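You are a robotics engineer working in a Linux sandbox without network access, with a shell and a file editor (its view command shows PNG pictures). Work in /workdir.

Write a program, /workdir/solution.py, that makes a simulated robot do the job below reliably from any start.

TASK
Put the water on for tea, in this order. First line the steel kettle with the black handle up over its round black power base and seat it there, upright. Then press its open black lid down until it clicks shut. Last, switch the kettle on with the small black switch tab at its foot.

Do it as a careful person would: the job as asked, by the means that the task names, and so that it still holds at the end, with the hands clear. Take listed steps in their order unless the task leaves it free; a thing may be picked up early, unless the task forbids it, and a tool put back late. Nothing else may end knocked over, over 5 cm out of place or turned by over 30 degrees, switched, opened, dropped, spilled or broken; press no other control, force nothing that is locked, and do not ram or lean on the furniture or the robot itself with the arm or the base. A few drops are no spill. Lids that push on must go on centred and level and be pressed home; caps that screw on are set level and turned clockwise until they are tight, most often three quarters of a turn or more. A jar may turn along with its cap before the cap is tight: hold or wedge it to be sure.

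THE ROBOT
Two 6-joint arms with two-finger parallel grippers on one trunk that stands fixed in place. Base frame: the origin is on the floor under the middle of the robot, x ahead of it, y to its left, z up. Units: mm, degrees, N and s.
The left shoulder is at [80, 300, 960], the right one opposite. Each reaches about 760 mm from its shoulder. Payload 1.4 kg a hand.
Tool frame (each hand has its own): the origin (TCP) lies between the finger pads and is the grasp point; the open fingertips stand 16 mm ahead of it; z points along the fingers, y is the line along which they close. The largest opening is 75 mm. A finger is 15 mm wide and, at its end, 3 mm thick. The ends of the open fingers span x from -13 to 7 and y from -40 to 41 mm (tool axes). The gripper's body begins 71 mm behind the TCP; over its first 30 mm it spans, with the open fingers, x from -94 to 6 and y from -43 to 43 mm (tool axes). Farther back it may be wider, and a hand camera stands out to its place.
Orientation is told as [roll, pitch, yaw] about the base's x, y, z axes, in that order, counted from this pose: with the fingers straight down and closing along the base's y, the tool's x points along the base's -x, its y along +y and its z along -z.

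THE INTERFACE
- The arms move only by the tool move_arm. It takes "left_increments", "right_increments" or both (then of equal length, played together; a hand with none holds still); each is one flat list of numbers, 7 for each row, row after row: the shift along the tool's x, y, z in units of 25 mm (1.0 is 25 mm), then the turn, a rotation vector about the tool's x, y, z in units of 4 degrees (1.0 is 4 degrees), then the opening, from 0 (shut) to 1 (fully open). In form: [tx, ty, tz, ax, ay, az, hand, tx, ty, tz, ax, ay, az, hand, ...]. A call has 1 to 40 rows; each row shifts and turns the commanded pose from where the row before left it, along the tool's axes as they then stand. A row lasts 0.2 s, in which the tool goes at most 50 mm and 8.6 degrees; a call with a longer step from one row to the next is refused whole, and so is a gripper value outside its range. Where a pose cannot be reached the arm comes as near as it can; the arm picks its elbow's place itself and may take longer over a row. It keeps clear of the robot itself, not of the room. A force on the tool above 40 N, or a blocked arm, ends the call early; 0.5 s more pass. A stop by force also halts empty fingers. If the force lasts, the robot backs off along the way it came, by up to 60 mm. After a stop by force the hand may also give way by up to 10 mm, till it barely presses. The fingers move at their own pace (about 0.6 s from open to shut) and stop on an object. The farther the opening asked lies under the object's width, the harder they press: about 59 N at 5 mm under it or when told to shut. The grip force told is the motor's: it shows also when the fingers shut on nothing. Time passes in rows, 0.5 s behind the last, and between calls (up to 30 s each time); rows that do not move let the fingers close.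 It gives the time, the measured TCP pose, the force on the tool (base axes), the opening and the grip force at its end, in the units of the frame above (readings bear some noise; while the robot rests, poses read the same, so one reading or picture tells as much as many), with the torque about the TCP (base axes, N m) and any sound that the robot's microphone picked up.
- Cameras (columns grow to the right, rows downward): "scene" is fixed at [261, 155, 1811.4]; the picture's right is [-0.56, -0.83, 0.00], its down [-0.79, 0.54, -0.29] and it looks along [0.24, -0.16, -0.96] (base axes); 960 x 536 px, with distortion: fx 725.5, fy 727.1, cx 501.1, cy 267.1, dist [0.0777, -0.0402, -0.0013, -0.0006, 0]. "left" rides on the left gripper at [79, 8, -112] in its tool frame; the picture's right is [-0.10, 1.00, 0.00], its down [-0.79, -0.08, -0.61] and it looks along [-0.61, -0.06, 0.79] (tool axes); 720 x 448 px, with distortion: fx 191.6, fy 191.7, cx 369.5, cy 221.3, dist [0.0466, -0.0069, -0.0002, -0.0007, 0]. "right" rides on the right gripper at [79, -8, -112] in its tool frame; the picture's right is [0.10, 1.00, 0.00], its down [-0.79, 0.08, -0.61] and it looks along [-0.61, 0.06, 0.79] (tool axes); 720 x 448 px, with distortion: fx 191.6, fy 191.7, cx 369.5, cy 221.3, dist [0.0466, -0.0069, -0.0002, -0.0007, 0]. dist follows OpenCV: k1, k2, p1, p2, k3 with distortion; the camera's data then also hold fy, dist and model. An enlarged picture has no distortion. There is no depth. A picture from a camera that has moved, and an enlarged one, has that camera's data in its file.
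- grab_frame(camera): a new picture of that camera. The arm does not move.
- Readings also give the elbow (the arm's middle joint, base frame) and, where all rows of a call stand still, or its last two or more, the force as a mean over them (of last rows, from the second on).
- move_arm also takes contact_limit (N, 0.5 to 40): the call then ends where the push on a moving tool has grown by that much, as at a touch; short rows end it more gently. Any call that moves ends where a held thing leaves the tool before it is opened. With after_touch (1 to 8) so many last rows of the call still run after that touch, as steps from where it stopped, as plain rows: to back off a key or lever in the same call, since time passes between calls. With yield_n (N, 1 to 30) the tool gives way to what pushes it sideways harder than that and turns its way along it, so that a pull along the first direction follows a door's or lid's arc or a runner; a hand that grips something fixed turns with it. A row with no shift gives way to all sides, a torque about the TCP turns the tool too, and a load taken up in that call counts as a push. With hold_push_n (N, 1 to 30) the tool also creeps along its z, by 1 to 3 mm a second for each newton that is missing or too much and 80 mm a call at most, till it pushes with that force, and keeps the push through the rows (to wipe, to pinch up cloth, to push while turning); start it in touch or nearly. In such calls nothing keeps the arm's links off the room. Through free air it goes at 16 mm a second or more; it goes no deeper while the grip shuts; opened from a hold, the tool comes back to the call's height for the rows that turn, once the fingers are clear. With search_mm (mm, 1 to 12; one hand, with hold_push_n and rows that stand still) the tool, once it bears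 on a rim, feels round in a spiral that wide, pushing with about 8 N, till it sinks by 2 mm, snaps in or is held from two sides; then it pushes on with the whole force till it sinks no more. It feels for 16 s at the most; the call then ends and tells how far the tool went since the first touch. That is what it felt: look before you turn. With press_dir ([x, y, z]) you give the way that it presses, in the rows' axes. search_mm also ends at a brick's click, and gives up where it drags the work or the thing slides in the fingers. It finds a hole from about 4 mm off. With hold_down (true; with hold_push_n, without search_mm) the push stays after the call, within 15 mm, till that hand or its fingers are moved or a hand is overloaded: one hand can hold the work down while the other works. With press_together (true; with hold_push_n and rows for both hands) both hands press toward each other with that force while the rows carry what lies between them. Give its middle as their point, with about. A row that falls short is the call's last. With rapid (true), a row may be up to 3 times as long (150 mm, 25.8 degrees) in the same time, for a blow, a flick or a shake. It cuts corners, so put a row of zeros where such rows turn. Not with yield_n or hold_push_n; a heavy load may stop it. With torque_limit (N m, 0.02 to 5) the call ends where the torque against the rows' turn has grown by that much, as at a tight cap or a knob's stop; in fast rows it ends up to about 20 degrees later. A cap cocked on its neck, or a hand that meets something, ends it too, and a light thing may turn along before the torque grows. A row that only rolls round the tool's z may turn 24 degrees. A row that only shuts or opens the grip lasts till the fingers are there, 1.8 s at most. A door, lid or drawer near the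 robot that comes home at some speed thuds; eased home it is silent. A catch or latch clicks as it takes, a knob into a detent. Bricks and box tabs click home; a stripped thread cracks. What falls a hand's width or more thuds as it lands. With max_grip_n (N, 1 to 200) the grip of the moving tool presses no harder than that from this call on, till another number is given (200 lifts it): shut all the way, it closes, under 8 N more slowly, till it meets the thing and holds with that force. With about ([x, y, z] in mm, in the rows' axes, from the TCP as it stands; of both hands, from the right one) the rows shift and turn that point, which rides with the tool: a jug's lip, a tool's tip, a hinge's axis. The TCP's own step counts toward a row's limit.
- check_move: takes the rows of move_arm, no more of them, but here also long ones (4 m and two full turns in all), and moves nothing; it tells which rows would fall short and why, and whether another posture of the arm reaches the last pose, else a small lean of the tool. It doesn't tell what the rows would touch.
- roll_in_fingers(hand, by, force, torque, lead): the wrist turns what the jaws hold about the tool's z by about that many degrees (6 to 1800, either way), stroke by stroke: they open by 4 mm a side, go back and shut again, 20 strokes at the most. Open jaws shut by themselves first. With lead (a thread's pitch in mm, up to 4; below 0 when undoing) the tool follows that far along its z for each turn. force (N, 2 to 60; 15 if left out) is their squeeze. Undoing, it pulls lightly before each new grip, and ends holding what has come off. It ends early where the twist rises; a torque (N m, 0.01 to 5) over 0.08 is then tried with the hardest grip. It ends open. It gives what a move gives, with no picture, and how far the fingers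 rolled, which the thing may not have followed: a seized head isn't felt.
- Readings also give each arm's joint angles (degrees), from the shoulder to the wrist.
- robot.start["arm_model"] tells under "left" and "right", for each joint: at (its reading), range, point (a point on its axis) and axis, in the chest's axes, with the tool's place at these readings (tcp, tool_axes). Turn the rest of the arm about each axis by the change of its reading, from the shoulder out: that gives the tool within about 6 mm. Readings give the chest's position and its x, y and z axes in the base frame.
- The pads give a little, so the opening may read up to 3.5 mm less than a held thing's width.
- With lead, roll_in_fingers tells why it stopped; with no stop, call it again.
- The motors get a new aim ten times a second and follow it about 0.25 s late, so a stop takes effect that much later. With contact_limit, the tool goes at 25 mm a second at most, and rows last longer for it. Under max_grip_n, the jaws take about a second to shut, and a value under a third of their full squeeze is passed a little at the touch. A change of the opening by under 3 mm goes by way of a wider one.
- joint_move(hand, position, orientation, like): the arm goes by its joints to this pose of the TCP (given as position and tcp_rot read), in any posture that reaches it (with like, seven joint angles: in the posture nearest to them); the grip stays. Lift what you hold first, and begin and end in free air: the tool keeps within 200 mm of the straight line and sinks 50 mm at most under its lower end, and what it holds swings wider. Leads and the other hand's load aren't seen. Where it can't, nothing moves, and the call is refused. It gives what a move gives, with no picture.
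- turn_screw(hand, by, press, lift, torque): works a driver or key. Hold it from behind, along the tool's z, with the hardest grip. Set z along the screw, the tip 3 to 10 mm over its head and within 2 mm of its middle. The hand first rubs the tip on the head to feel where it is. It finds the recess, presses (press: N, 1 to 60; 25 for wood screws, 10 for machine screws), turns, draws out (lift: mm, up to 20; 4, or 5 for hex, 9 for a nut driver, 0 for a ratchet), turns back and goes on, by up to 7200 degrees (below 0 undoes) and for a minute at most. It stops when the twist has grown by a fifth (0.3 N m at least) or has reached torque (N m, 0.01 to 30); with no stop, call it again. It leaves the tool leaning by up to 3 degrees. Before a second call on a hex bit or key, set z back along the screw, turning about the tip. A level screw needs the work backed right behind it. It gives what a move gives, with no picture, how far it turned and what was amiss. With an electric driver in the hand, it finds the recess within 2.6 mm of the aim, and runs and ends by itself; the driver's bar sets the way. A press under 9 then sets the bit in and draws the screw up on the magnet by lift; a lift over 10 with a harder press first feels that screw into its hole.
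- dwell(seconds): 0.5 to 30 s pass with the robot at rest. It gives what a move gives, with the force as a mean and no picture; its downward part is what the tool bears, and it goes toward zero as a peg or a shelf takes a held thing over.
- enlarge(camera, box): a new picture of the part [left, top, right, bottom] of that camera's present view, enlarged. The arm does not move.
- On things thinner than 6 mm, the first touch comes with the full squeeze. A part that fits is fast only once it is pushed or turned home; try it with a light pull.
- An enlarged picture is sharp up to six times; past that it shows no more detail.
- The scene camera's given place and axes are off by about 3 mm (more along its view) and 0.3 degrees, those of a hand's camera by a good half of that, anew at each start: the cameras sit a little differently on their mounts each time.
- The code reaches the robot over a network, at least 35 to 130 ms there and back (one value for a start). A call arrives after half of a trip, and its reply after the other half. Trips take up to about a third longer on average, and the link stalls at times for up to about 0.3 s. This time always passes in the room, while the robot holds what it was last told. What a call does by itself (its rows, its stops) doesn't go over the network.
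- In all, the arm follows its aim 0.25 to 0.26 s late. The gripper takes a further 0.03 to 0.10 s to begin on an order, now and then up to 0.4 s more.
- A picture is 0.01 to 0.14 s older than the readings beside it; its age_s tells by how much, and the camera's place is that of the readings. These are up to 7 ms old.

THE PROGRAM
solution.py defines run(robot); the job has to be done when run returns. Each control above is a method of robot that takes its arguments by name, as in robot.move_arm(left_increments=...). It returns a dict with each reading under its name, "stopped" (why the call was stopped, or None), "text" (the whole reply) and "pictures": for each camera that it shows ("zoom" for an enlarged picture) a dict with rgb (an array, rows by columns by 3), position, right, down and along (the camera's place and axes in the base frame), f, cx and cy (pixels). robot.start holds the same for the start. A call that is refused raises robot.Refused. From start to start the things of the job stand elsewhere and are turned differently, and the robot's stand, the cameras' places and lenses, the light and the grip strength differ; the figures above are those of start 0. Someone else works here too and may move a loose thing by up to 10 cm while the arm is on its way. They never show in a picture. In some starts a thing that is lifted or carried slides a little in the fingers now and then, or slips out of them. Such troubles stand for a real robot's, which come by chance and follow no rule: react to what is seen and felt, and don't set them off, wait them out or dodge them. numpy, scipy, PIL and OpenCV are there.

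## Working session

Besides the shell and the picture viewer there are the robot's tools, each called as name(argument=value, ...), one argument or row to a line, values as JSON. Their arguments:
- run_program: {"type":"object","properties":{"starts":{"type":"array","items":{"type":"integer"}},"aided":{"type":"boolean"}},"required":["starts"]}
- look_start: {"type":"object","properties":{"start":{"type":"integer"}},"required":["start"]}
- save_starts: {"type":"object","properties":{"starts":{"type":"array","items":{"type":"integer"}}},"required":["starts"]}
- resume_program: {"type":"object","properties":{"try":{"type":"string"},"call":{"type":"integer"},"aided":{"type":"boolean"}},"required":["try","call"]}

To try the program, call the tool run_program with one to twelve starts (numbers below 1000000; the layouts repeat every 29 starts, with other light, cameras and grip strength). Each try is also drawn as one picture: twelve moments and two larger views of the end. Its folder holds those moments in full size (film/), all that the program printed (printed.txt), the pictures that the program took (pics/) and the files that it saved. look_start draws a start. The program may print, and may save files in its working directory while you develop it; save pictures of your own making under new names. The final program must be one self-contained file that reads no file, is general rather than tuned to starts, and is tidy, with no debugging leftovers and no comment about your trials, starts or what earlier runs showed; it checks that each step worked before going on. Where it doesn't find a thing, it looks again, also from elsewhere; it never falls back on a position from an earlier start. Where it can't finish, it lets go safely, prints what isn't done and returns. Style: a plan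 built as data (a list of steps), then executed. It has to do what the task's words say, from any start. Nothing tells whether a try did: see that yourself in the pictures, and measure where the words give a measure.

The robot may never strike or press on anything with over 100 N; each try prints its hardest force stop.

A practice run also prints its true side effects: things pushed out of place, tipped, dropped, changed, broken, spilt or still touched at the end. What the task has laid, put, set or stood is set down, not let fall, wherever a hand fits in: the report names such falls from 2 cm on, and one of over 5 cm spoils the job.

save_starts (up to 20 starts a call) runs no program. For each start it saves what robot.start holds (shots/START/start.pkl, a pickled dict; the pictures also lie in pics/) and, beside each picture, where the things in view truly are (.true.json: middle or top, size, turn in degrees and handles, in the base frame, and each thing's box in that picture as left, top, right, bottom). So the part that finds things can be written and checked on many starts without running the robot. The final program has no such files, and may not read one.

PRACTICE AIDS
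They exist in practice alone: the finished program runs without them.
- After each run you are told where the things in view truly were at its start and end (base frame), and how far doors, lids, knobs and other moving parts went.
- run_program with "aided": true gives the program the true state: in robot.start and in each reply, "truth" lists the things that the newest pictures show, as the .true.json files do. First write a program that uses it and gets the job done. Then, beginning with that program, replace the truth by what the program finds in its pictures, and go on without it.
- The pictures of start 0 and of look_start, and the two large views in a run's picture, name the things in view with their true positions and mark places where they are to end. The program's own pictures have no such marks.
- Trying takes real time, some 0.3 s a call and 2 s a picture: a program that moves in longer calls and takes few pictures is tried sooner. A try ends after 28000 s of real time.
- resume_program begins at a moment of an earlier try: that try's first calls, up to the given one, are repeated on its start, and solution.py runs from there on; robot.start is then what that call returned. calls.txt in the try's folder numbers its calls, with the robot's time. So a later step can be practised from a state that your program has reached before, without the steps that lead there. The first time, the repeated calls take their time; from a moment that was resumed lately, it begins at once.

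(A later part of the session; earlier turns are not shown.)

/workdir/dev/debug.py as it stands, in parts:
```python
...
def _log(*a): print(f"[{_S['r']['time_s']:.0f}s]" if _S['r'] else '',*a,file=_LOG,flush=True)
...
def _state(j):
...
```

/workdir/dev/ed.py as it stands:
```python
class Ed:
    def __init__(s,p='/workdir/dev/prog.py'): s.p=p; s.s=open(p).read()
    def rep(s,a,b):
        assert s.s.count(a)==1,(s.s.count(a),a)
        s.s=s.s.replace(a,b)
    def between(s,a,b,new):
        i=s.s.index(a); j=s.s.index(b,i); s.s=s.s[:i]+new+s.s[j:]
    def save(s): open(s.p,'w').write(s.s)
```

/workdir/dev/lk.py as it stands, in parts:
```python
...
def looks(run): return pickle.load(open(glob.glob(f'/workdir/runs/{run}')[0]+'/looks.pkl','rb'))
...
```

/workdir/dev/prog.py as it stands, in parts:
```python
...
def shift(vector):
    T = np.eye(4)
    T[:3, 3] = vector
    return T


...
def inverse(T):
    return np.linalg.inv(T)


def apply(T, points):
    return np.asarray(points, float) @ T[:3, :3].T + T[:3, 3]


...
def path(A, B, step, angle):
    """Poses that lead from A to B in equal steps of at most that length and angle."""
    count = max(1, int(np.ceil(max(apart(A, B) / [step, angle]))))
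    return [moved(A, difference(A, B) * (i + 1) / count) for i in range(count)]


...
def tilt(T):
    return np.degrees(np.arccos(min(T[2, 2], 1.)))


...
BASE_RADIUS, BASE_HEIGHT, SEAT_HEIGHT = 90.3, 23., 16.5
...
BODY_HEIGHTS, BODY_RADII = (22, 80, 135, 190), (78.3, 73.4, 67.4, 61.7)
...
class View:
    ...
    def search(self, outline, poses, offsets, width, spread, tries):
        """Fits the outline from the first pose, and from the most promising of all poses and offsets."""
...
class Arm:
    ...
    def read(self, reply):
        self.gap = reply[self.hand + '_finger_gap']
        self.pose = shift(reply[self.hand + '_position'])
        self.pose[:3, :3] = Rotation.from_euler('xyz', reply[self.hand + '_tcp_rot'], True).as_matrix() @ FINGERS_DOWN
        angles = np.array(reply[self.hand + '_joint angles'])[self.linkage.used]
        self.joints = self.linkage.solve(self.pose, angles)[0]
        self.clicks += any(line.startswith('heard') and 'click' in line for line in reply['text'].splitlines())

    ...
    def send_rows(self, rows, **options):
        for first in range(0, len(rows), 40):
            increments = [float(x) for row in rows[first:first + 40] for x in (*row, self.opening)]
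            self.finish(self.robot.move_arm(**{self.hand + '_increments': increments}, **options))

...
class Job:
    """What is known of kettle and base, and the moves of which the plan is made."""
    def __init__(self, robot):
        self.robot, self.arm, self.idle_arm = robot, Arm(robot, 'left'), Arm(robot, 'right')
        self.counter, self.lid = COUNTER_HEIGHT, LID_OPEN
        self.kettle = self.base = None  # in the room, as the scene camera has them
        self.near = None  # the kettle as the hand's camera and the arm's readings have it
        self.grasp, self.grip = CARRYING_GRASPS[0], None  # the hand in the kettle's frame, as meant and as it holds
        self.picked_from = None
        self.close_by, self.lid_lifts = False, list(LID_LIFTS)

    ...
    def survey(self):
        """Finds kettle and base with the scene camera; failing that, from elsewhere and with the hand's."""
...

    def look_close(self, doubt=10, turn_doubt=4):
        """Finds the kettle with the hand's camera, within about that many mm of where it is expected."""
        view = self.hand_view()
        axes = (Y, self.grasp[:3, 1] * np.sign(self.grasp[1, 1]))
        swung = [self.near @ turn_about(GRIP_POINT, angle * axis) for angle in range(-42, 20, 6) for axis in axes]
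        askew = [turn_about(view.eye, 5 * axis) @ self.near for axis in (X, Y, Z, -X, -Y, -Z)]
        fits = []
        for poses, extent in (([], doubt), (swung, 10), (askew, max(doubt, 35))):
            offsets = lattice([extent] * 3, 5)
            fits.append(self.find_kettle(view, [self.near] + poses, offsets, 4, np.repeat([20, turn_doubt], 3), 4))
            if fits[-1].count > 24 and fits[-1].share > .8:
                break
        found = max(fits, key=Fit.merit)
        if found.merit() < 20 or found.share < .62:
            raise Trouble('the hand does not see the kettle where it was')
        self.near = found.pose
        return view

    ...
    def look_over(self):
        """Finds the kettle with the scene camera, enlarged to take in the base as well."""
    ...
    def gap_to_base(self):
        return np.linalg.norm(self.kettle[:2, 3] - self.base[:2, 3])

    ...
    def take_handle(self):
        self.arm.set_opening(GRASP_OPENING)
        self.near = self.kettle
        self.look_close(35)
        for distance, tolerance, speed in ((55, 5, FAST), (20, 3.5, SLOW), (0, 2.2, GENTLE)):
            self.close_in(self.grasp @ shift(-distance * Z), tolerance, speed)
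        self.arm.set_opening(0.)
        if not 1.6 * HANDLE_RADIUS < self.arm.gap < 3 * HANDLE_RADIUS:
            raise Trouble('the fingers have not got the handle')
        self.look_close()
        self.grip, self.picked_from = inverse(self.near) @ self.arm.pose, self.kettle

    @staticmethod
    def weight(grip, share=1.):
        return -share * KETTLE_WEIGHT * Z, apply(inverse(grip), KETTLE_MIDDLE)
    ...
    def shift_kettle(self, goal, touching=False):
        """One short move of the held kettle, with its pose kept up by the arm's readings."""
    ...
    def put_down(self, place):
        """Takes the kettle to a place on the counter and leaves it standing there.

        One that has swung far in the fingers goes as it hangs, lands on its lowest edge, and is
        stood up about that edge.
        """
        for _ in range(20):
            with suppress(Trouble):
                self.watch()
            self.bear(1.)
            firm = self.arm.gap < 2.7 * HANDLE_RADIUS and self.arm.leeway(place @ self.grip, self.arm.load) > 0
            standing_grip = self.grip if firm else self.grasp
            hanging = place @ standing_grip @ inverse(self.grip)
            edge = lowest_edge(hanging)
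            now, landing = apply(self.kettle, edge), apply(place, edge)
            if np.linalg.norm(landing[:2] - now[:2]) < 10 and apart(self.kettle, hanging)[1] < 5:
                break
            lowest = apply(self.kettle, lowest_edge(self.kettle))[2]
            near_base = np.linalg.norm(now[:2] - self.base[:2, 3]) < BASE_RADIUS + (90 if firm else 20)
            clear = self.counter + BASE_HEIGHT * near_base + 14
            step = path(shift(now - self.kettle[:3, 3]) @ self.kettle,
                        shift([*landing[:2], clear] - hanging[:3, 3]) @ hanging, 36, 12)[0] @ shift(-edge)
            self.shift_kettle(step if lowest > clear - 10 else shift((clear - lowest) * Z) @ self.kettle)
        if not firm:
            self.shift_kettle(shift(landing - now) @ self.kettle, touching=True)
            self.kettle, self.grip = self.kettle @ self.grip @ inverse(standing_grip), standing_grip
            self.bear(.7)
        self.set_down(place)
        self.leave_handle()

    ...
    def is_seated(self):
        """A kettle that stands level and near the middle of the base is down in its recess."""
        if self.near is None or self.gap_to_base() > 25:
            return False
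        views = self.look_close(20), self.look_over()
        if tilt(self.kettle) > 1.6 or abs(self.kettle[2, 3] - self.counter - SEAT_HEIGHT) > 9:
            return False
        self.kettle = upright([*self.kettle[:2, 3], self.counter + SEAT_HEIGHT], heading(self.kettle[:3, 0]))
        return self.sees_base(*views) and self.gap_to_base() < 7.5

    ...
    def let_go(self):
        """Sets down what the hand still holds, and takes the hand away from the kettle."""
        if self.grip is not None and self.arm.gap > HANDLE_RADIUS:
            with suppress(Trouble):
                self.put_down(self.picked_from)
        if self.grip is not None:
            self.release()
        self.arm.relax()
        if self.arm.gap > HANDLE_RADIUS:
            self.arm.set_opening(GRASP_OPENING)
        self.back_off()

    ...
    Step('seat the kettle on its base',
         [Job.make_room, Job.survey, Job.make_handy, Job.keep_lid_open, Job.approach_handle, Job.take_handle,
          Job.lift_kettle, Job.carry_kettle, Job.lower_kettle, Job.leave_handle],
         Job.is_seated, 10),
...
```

View /workdir/runs/046_start68/film.png

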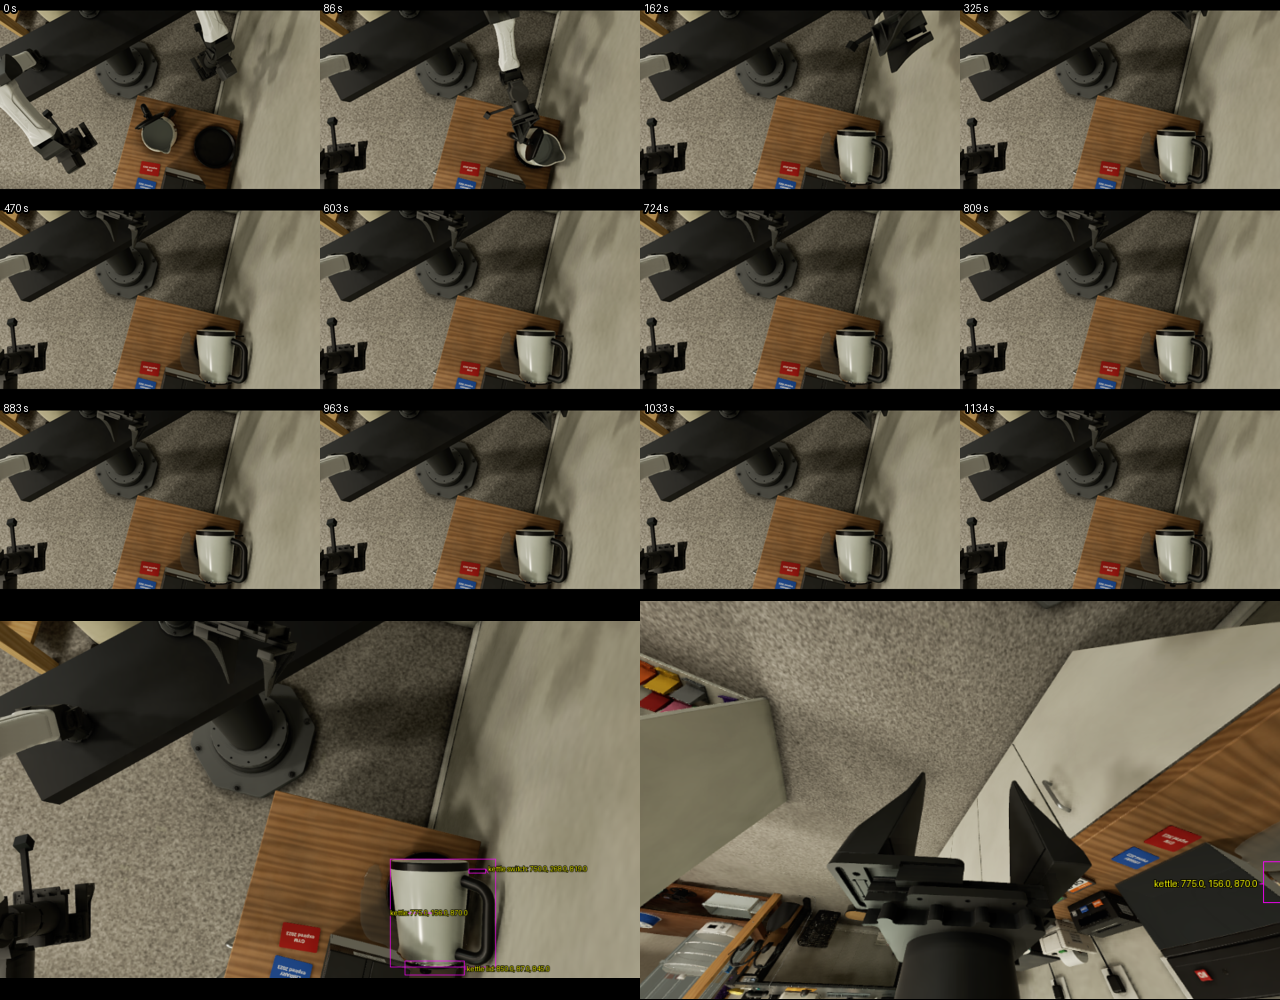

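```bash
cd /workdir; cat > dev/hz.py <<'E'
import sys,glob,pickle,numpy as np
sys.path.insert(0,'/workdir/dev')
import lib
for f in sorted(glob.glob('runs/04[56]_*/looks.pkl')):
    L=pickle.load(open(f,'rb'))
    c=L[-1]['state']['counter']
    # state before the hand view that follows each look_over = result of that look_over only when not moved; use is_seated instead
    import re
    log=open(f.replace('looks.pkl','log.txt')).read().split('\n')
    d=[float(re.search(r'est h (\S+)',l).group(1))-float(re.search(r'true h (\S+)',l).group(1)) for l in log if ' watch ' in l][:6]
    print(f.split('/')[1],'counter err %.1f'%(c-760),'zoom err',np.round(np.array(d)+c-760))
E
python3 dev/hz.py
```

```text
045_start30 counter err 9.6 zoom err [6. 6. 4. 5. 5. 5.]
045_start41 counter err -1.8 zoom err [-3. -3. -3. -1. -1. -1.]
045_start43 counter err 4.7 zoom err [5. 5. 6. 7. 7. 8.]
045_start45 counter err 1.8 zoom err [2. 4. 3. 4. 4. 3.]
045_start46 counter err -9.3 zoom err [-10.  -9.  -9.  -8.  -8.  -8.]
045_start47 counter err 4.5 zoom err [ 8.  4. 10.  8.  7.  8.]
045_start48 counter err -3.3 zoom err [-0. -2. -2. -4. -2. -2.]
045_start8 counter err 1.4 zoom err [4. 3. 2. 3. 4. 3.]
046_start58 counter err -4.9 zoom err [-6. -5. -6. -2. -3. -4.]
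046_start59 counter err -4.4 zoom err [-2.  1. -0.  2.  3.  3.]
046_start60 counter err -2.7 zoom err [-3. -2. -4. -3. -3. -2.]
046_start61 counter err 1.5 zoom err [2. 4. 3. 5. 5. 3.]
046_start62 counter err 4.3 zoom err [-10. -10.  -8.  -8.  -8.  -7.]
046_start63 counter err 1.0 zoom err [1. 1. 2. 3. 4. 5.]
046_start64 counter err 3.4 zoom err [3. 4. 5. 5. 5. 6.]
046_start65 counter err 8.1 zoom err [4. 4. 3. 3. 3. 4.]
046_start66 counter err 3.5 zoom err [7. 6. 7. 3. 2. 0.]
046_start67 counter err 0.6 zoom err [2. 3. 2. 4. 4. 7.]
046_start68 counter err 11.1 zoom err [4. 1. 2. 2. 1. 0.]
046_start69 counter err -2.1 zoom err [-3. -2. -2. -1. -0. -2.]
```

```bash
cd /workdir; grep -l "slid in the fingers\|slipped out" runs/*/log.txt | while read f; do echo "== $f"; grep -B1 -A3 -m1 "slid in the fingers\|slipped out" $f | sed -E 's/\| est h[^|]*//' | cut -c1-230; done | tail -70; echo; grep -h " F [0-9.]* bias" runs/0[34]*/log.txt | sed -E 's/.* F ([0-9.]+) bias.*/\1/' | awk '$1<50' | sort -n | uniq -c | head -30
```

```text
== runs/029_start8/log.txt
[102s] watch False K77/0.78 K69/0.90 B63/0.70 | true h 7 tilt 2.0 off [-187.1 -241.3] lid -0 | hand [ 91.1  -4.3 179.1] slid [-2.2  2.2 -1.9] gap 25.5 bias [ 0.1 -0.1 -0.4  0.3  0.   0.4]
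[104s] watch TROUBLE the kettle has slid in the fingers K42/0.50 K56/0.68 K57/0.55 B61/0.68 | true h 18 tilt 11.9 off [-184.9 -232. ] lid -0 | hand [ 87.9  -2.9 183.1] slid [-4.2 15.8 -1.6] gap 35.4 bias [ 0.3  0.5  0.1  1.  -0.8 
[117s] set_down   | true h -0 tilt 0.2 off [-173.  -243.8] lid -0 | hand [ 87.9  -2.9 183.1]
[121s] let_go   | true h -0 tilt 0.2 off [-173.  -243.8] lid -0 | hand [154.7 -69.2 185.4]
[121s] is_seated False  | true h -0 tilt 0.2 off [-173.  -243.8] lid -0 | hand [154.7 -69.2 185.4]
== runs/030_start15/log.txt
[89s] watch True K88/0.82 K92/1.00 b65/0.72 | true h 10 tilt 4.0 off [-177.9 -237.4] lid 82 | hand [ 95.2  -3.  179.3] slid [-1.9  3.6  2.9] gap 25.4 F 56.7 bias [ 0.1  0.  -0.1 -0.2  0.1 -0. ]
[91s] carry_kettle TROUBLE the kettle has slid in the fingers K78/0.80 K78/0.80 K87/0.98 | true h 19 tilt 10.0 off [-196.3 -218.7] lid 82 | hand [ 95.7  -3.3 180.2] slid [-3.6  9.4  9.2] gap 25.5 F 55.9 bias [ 0.1 -0.1  0.1  1.5 -
[91s] watch  K60/0.82 LID=0 K78/0.97 LID=82 | true h 18 tilt 10.3 off [-197.1 -217.5] lid 82 | hand [ 95.9  -3.6 180.7] slid [-5.7 15.3 15.4] gap 25.5 F 55.9 bias [ 0.1 -0.1  0.1  1.5 -0.5  1.2]
[94s] watch  K73/0.81 K100/0.98 | true h 38 tilt 16.3 off [-162.6 -230.1] lid 82 | hand [ 96.   -4.1 181.9] slid [-6.5 16.  15.6] gap 25.5 F 55.4 bias [ 0.1  0.3 -0.7  2.3 -0.1  0.7]
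[96s] watch  K74/0.82 K96/0.97 | true h 41 tilt 17.0 off [-154.4 -232.2] lid 82 | hand [ 96.   -3.8 181.6] slid [-6.5 16.1 15.6] gap 25.5 F 56.3 bias [ 0.1  0.8 -1.8  3.5  0.1  0.3]
== runs/035_start41/log.txt
[41s] lift_kettle   | true h 17 tilt 13.8 off [-222.7 -178.2] lid 82 | hand [ 88.8   1.8 220.5] slid [-1.2  1.4 -1.5] gap 38.1 F 6.0 bias [-0.2 -0.1 -0.3 -0.1 -0.2  0. ]
[41s] carry_kettle TROUBLE the kettle has slid in the fingers K58/0.64 K81/0.89 K97/0.89 | true h 22 tilt 13.7 off [-221.2 -179.3] lid 82 | hand [ 97.3  -3.  177.2] slid [ 1.  15.4 -1.5] gap 38.1 F 6.0 bias [-0.2 -0.1 -0.3 -0.1 -0
[41s] watch  K85/0.91 K99/0.88 | true h 22 tilt 13.7 off [-221.2 -179.3] lid 82 | hand [ 98.1  -4.2 174.8] slid [ 1.5 17.2 -1.1] gap 38.1 F 6.0 bias [-0.2 -0.1 -0.3 -0.1 -0.2  0. ]
[44s] watch  K85/0.93 K102/0.91 | true h 33 tilt 13.8 off [-221.5 -179.4] lid 82 | hand [100.6  -3.5 175.1] slid [ 1.5 17.  -1.6] gap 27.7 F 53.3 bias [-0.2  0.1 -0.2 -0.3  0.1 -0.2]
[46s] watch  K87/0.95 K99/0.93 | true h 41 tilt 14.8 off [-198.8 -168. ] lid 82 | hand [100.8  -3.3 175.8] slid [ 1.7 16.8 -1.7] gap 27.8 F 52.8 bias [ 0.   0.1 -0.1  0.3  0.1 -0.2]
== runs/046_start68/log.txt
[112s] watch True K97/0.97 K90/0.98 B33/0.87 | true h 21 tilt 1.9 off [-10.7   1.9] lid 82 | hand [ 95.6  -1.7 177.6] slid [-1.4  1.5 -1.7] gap 25.3 F 59.8 bias [-0.1  0.1 -0.3  0.5 -0.4  0.1]
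[113s] carry_kettle TROUBLE the kettle has slid in the fingers K36/0.39 K82/0.83 K101/0.98 LID=0 | true h 48 tilt 26.2 off [-54.  -52.5] lid -0 | hand [101.1  -2.2 168.7] slid [-1.2 22.7  1.7] gap 37.1 F 5.6 bias [ 0.   0.3  0.   
[113s] watch  K72/1.00 K71/0.74 | true h 48 tilt 26.2 off [-54.  -52.5] lid -0 | hand [103.4  -0.  169. ] slid [-2.4 32.9  2.5] gap 37.1 F 5.6 bias [ 0.   0.3  0.   3.3 -0.5  1.2]
[116s] watch  K71/1.00 K100/0.98 | true h 69 tilt 27.9 off [-62.2 -53.2] lid -0 | hand [108.5   2.5 168.9] slid [-3.4 33.   1. ] gap 29.5 F 60.4 bias [-0.  -0.  -0.2  2.  -0.   0.7]
[117s] watch  K71/1.00 K103/0.98 | true h 81 tilt 28.7 off [-65.5 -52.6] lid -0 | hand [107.9   2.2 169.3] slid [-3.6 32.9  1. ] gap 29.5 F 59.8 bias [-0.  -0.2 -0.1  1.4 -0.   0.5]

      2 5.6
      3 6.0
      1 19.7
      1 21.2
      1 25.8
      1 26.7
      1 26.9
      1 27.2
      1 28.2
      1 28.3
      1 28.5
      1 30.1
      1 30.4
      1 31.3
      2 33.8
      3 34.8
      2 34.9
      1 35.4
      2 35.6
      1 35.7
      1 36.0
      1 36.1
      3 36.3
      2 45.8
      1 49.3
      1 49.4
      2 49.5
     10 49.6
     17 49.7
     17 49.8
```

```bash
cd /workdir; cp dev/prog.py dev/prog_v4.py; python3 - <<'E'
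import sys; sys.path.insert(0,'dev')
from ed import Ed
e=Ed()
e.rep("""        self.picked_from = None
""","""        self.picked_from = self.free_place = None  # where it was last picked up, and last stood on the counter
""")
e.rep("""    def look_close(self, doubt=10, turn_doubt=4):""","""    def gauge_counter(self):
        \"\"\"Takes the counter's height from the kettle where it first stands, seen enlarged as it will be later.\"\"\"
        if self.free_place is None:
            self.look_over()
            self.counter, self.free_place = self.kettle[2, 3], self.kettle
            self.survey()

    def look_close(self, doubt=10, turn_doubt=4):""")
e.rep("""        self.grip, self.picked_from = inverse(self.near) @ self.arm.pose, self.kettle
""","""        self.grip, self.picked_from = inverse(self.near) @ self.arm.pose, self.kettle
        if self.gap_to_base() > BASE_RADIUS + BODY_RADII[0]:
            self.free_place = self.kettle
""")
e.rep("self.put_down(self.picked_from)\n","self.put_down(self.free_place)\n")
e.rep("""        if tilt(self.kettle) > 1.6 or abs(self.kettle[2, 3] - self.counter - SEAT_HEIGHT) > 9:
""","""        if tilt(self.kettle) > 1.6:
""")
e.rep("""        if not firm:
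            self.shift_kettle(shift(landing - now) @ self.kettle, touching=True)
""","""        else:
            place = shift((now - landing) * [1, 1, 0]) @ place
        if not firm:
            self.shift_kettle(shift(apply(place, edge) - apply(self.kettle, edge)) @ self.kettle, touching=True)
""")
e.rep("""        One that has swung far in the fingers goes as it hangs, lands on its lowest edge, and is
        stood up about that edge.
""","""        One that has swung far in the fingers goes as it hangs, lands on its lowest edge, and is
        stood up about that edge. If it does not get to the place, it comes down where it is.
""")
e.rep("""         [Job.make_room, Job.survey, Job.make_handy, Job.keep_lid_open, Job.approach_handle, Job.take_handle,
          Job.lift_kettle, Job.carry_kettle, Job.lower_kettle, Job.leave_handle],""","""         [Job.make_room, Job.survey, Job.gauge_counter, Job.make_handy, Job.keep_lid_open, Job.approach_handle,
          Job.take_handle, Job.lift_kettle, Job.carry_kettle, Job.lower_kettle, Job.leave_handle],""")
e.save()
E
cat > dev/exp3.py <<'E'

# experiment: loosen the grip once during the carry, to practise the recovery
_X=dict(n=0,weak=False,at=None)
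_sk=Job.shift_kettle
def _k(j,goal,touching=False):
    if _X['at'] is None:
        _X['at']=int(abs(j.robot.start['left_position'][0]*1000+j.robot.start['right_position'][1]*770))%11+1; _log('will loosen at',_X['at'])
    if _X['weak']:
        _X['weak']=False; j.arm.send_rows([np.zeros(6)]*3,max_grip_n=200); _log('grip back',j.arm.gap)
    if sys._getframe(1).f_code.co_name in ('carry_kettle','set_down'):
        _X['n']+=1
        if _X['n']==_X['at']:
            _X['weak']=True; j.arm.send_rows([np.zeros(6)],max_grip_n=5.7); _log('LOOSENED',j.arm.gap,_state(j))
    return _sk(j,goal,touching)
Job.shift_kettle=_k
E
cat dev/prog.py dev/debug.py dev/exp3.py > solution.py; cat dev/lg.py
```

```text
import sys,glob,re
# lg.py run [from to] : compact log
t0=float(sys.argv[2]) if len(sys.argv)>2 else 0; t1=float(sys.argv[3]) if len(sys.argv)>3 else 1e9
for f in sorted(glob.glob(f'/workdir/runs/{sys.argv[1]}*/log.txt')):
    if re.search(r'start\d+$',sys.argv[1]) and not f.split('/')[-2]==sys.argv[1]: continue
    print('==',f.split('/')[-2])
    for l in open(f):
        m=re.match(r'\[(\d+)s\]',l)
        if m and not t0<=int(m.group(1))<=t1: continue
        l=re.sub(r' +',' ',l.strip()).replace('[ ','[').replace(' ]',']')
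        l=re.sub(r' bias .*','',l); l=l.replace(' lid 82','').replace(' tilt ',' t').replace('true h ','T h').replace('est h ','E h').replace(' off ',' ').replace('/0.','/.')
        if l.split()[1]=='watch':
            l=re.sub(r' \| hand .*? slid',' s',l).replace('watch ','w').replace('True','+').replace('False','-')
            l=re.sub(r' gap 2[4-6]\.\d','',l)
        elif l.split()[1] in('close_in','look_at_lid','lid_is_shut','press','press_tab','shut_lid','lamp_is_lit','leave_handle'): l=re.sub(r'\| E .*?\| hand','| hand',l)
        print(l)
```

run_program(
  starts=[62,68,63,65,66,67],
  aided=true,
)

```text
start 62: the program ran to its end; ended at 171 s after 181 calls; force stops 0; side effects: none; picture: runs/047_start62/film.png
truly, at the start (base frame, mm): kettle middle [486.0, -35.0, 858.0], turned -167.0 degrees; kettle base top [706.0, 142.0, 777.0], turned 51.0 degrees; kettle lid middle [465.0, -41.0, 1016.0], turned to 81.8 degrees (shut 0.0, open 82.0); kettle switch middle [440.0, 53.0, 782.0], turned to 0.0 degrees (shut 0.0, open 14.0); gym card middle [651.0, -162.0, 761.0], turned -130.0 degrees; library card middle [704.0, -215.0, 761.0], turned -135.0 degrees; kettle base middle [706.0, 142.0, 771.0], turned 141.0 degrees; card shredder middle [799.0, -120.0, 860.0], turned -45.0 degrees
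truly, at the end (base frame, mm): kettle middle [681.0, 126.0, 874.0], turned -148.0 degrees; kettle lid middle [705.0, 141.0, 975.0], turned to -0.0 degrees (shut 0.0, open 82.0); kettle switch middle [610.0, 194.0, 789.0], turned to 14.0 degrees (shut 0.0, open 14.0); kettle base middle [706.0, 142.0, 771.0], turned 141.0 degrees; gym card middle [651.0, -162.0, 761.0], turned -130.0 degrees; old drive middle [764.0, -354.0, 765.0], turned -50.0 degrees; library card middle [704.0, -215.0, 761.0], turned -135.0 degrees; card shredder middle [799.0, -120.0, 860.0], turned -45.0 degrees
truly, parts that move: kettle lid turns from 0 (shut) to 82 (open) degrees: 81.8 at the start, -0 to 82 on the way, -0 at the end; kettle switch turns from 0 (shut) to 14 (open) degrees: 0 at the start, 0 to 14 on the way, 14 at the end; card shredder power button slides from 0 (shut) to 2 (open) mm: -0 at the start, -0 to -0 on the way, -0 at the end
While trying to seat the kettle on its base: stopped in row 1 (left hand): the arm was blocked; the commanded pose is now the measured one.
The kettle is on its base, shut and switched on.

start 68: the program ran to its end; ended at 152 s after 178 calls; force stops 0; side effects: none; picture: runs/047_start68/film.png
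truly, at the start (base frame, mm): kettle middle [541.0, -17.0, 858.0], turned 178.0 degrees; kettle base top [747.0, 161.0, 777.0], turned 68.0 degrees; kettle lid middle [519.0, -16.0, 1016.0], turned to 81.8 degrees (shut 0.0, open 82.0); kettle switch middle [520.0, 81.0, 782.0], turned to 0.0 degrees (shut 0.0, open 14.0); gym card middle [682.0, -132.0, 761.0], turned -130.0 degrees; library card middle [735.0, -185.0, 761.0], turned -135.0 degrees; kettle base middle [747.0, 161.0, 771.0], turned 158.0 degrees
truly, at the end (base frame, mm): kettle middle [721.0, 143.0, 874.0], turned -146.0 degrees; kettle lid middle [744.0, 159.0, 975.0], turned to -0.0 degrees (shut 0.0, open 82.0); kettle switch middle [647.0, 209.0, 789.0], turned to 14.0 degrees (shut 0.0, open 14.0); kettle base middle [747.0, 161.0, 771.0], turned 158.0 degrees; card shredder middle [834.0, -85.0, 860.0], turned -45.0 degrees
truly, parts that move: kettle lid turns from 0 (shut) to 82 (open) degrees: 81.8 at the start, -0 to 82 on the way, -0 at the end; kettle switch turns from 0 (shut) to 14 (open) degrees: 0 at the start, 0 to 14 on the way, 14 at the end; card shredder power button slides from 0 (shut) to 2 (open) mm: -0 at the start, -0 to -0 on the way, -0 at the end
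While trying to seat the kettle on its base: stopped in row 1 (left hand): the arm was blocked; the commanded pose is now the measured one.
The kettle is on its base, shut and switched on.

start 63: the program ran to its end; ended at 151 s after 163 calls; force stops 0; side effects: none; picture: runs/047_start63/film.png
truly, at the start (base frame, mm): kettle middle [587.0, 16.0, 858.0], turned -138.0 degrees; kettle base top [720.0, 215.0, 777.0], turned -139.0 degrees; kettle lid middle [571.0, 1.0, 1016.0], turned to 81.8 degrees (shut 0.0, open 82.0); kettle switch middle [504.0, 72.0, 782.0], turned to 0.0 degrees (shut 0.0, open 14.0); kettle base middle [720.0, 215.0, 771.0], turned -49.0 degrees; gym card middle [701.0, -112.0, 761.0], turned -130.0 degrees; library card middle [754.0, -165.0, 761.0], turned -135.0 degrees
truly, at the end (base frame, mm): kettle middle [697.0, 196.0, 874.0], turned -142.0 degrees; kettle lid middle [719.0, 213.0, 975.0], turned to -0.0 degrees (shut 0.0, open 82.0); kettle switch middle [619.0, 257.0, 789.0], turned to 14.0 degrees (shut 0.0, open 14.0); kettle base middle [720.0, 214.0, 771.0], turned -48.0 degrees
truly, parts that move: kettle lid turns from 0 (shut) to 82 (open) degrees: 81.8 at the start, -0 to 82 on the way, -0 at the end; kettle switch turns from 0 (shut) to 14 (open) degrees: 0 at the start, 0 to 14 on the way, 14 at the end; card shredder power button slides from 0 (shut) to 2 (open) mm: -0 at the start, -0 to -0 on the way, -0 at the end
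While trying to seat the kettle on its base: stopped in row 1 (left hand): the arm was blocked; the commanded pose is now the measured one.
The kettle is on its base, shut and switched on.

start 65: the program ran to its end; ended at 187 s after 208 calls; force stops 0; side effects: none; picture: runs/047_start65/film.png
truly, at the start (base frame, mm): kettle middle [512.0, -93.0, 858.0], turned 141.0 degrees; kettle base top [704.0, 52.0, 777.0], turned 111.0 degrees; kettle lid middle [495.0, -79.0, 1016.0], turned to 81.8 degrees (shut 0.0, open 82.0); kettle switch middle [554.0, -2.0, 782.0], turned to 0.0 degrees (shut 0.0, open 14.0); gym card middle [622.0, -226.0, 761.0], turned -130.0 degrees; library card middle [675.0, -279.0, 761.0], turned -135.0 degrees; kettle base middle [704.0, 52.0, 771.0], turned -159.0 degrees; old drive middle [799.0, -389.0, 765.0], turned -50.0 degrees; card shredder power button middle [822.0, -252.0, 930.0], slid to -0.0 (shut 0.0, open 2.0)
truly, at the end (base frame, mm): kettle middle [676.0, 39.0, 874.0], turned -155.0 degrees; kettle lid middle [701.0, 50.0, 975.0], turned to -0.0 degrees (shut 0.0, open 82.0); kettle switch middle [614.0, 116.0, 789.0], turned to 14.0 degrees (shut 0.0, open 14.0); kettle base middle [704.0, 52.0, 771.0], turned -159.0 degrees; gym card middle [622.0, -226.0, 761.0], turned -130.0 degrees; library card middle [675.0, -279.0, 761.0], turned -135.0 degrees; card shredder middle [834.0, -156.0, 860.0], turned -45.0 degrees
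truly, parts that move: kettle lid turns from 0 (shut) to 82 (open) degrees: 81.8 at the start, -0 to 81.9 on the way, -0 at the end; kettle switch turns from 0 (shut) to 14 (open) degrees: 0 at the start, 0 to 14 on the way, 14 at the end; card shredder power button slides from 0 (shut) to 2 (open) mm: -0 at the start, -0 to -0 on the way, -0 at the end
While trying to seat the kettle on its base: stopped in row 1 (left hand): the arm was blocked; the commanded pose is now the measured one.
The kettle is on its base, shut and switched on.

start 66: the program ran to its end; ended at 147 s after 164 calls; force stops 0; side effects: none; picture: runs/047_start66/film.png
truly, at the start (base frame, mm): kettle middle [555.0, -76.0, 858.0], turned -135.0 degrees; kettle base top [723.0, 160.0, 777.0], turned 48.0 degrees; kettle lid middle [540.0, -92.0, 1016.0], turned to 81.8 degrees (shut 0.0, open 82.0); kettle switch middle [469.0, -25.0, 782.0], turned to 0.0 degrees (shut 0.0, open 14.0); gym card middle [672.0, -206.0, 761.0], turned -130.0 degrees; library card middle [725.0, -259.0, 761.0], turned -135.0 degrees; kettle base middle [723.0, 160.0, 771.0], turned 138.0 degrees; old drive middle [799.0, -318.0, 765.0], turned -50.0 degrees; card shredder power button middle [822.0, -182.0, 930.0], slid to -0.0 (shut 0.0, open 2.0)
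truly, at the end (base frame, mm): kettle middle [698.0, 145.0, 874.0], turned -145.0 degrees; kettle lid middle [721.0, 161.0, 975.0], turned to -0.0 degrees (shut 0.0, open 82.0); kettle switch middle [624.0, 210.0, 789.0], turned to 14.0 degrees (shut 0.0, open 14.0); kettle base middle [723.0, 160.0, 771.0], turned 138.0 degrees; gym card middle [672.0, -206.0, 761.0], turned -130.0 degrees; library card middle [725.0, -259.0, 761.0], turned -135.0 degrees; card shredder middle [834.0, -85.0, 860.0], turned -45.0 degrees
truly, parts that move: kettle lid turns from 0 (shut) to 82 (open) degrees: 81.8 at the start, -0 to 82 on the way, -0 at the end; kettle switch turns from 0 (shut) to 14 (open) degrees: 0 at the start, 0 to 14 on the way, 14 at the end; card shredder power button slides from 0 (shut) to 2 (open) mm: -0 at the start, -0 to -0 on the way, -0 at the end; drive dock erase button slides from 0 (shut) to 2 (open) mm: -0 at the start, -0 to -0 on the way, -0 at the end
While trying to seat the kettle on its base: stopped in row 1 (left hand): the arm was blocked; the commanded pose is now the measured one.
The kettle is on its base, shut and switched on.

start 67: the program ran to its end; ended at 174 s after 211 calls; force stops 0; side effects: none; picture: runs/047_start67/film.png
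truly, at the start (base frame, mm): kettle middle [538.0, 5.0, 858.0], turned -131.0 degrees; kettle base top [680.0, 243.0, 777.0], turned 129.0 degrees; kettle lid middle [524.0, -12.0, 1016.0], turned to 81.8 degrees (shut 0.0, open 82.0); kettle switch middle [449.0, 50.0, 782.0], turned to 0.0 degrees (shut 0.0, open 14.0); kettle base middle [680.0, 243.0, 771.0], turned -141.0 degrees; gym card middle [675.0, -138.0, 761.0], turned -130.0 degrees; library card middle [728.0, -191.0, 761.0], turned -135.0 degrees; old drive middle [799.0, -247.0, 765.0], turned -50.0 degrees
truly, at the end (base frame, mm): kettle middle [654.0, 221.0, 874.0], turned -140.0 degrees; kettle lid middle [676.0, 239.0, 975.0], turned to -0.0 degrees (shut 0.0, open 82.0); kettle switch middle [575.0, 279.0, 789.0], turned to 14.0 degrees (shut 0.0, open 14.0); kettle base middle [679.0, 242.0, 771.0], turned -141.0 degrees
truly, parts that move: kettle lid turns from 0 (shut) to 82 (open) degrees: 81.8 at the start, -0 to 82 on the way, -0 at the end; kettle switch turns from 0 (shut) to 14 (open) degrees: 0 at the start, 0 to 14 on the way, 14 at the end; card shredder power button slides from 0 (shut) to 2 (open) mm: -0 at the start, -0 to -0 on the way, -0 at the end; drive dock erase button slides from 0 (shut) to 2 (open) mm: -0 at the start, -0 to -0 on the way, -0 at the end
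While trying to seat the kettle on its base: stopped in row 1 (left hand): the arm was blocked; the commanded pose is now the measured one.
The kettle is on its base, shut and switched on.
```

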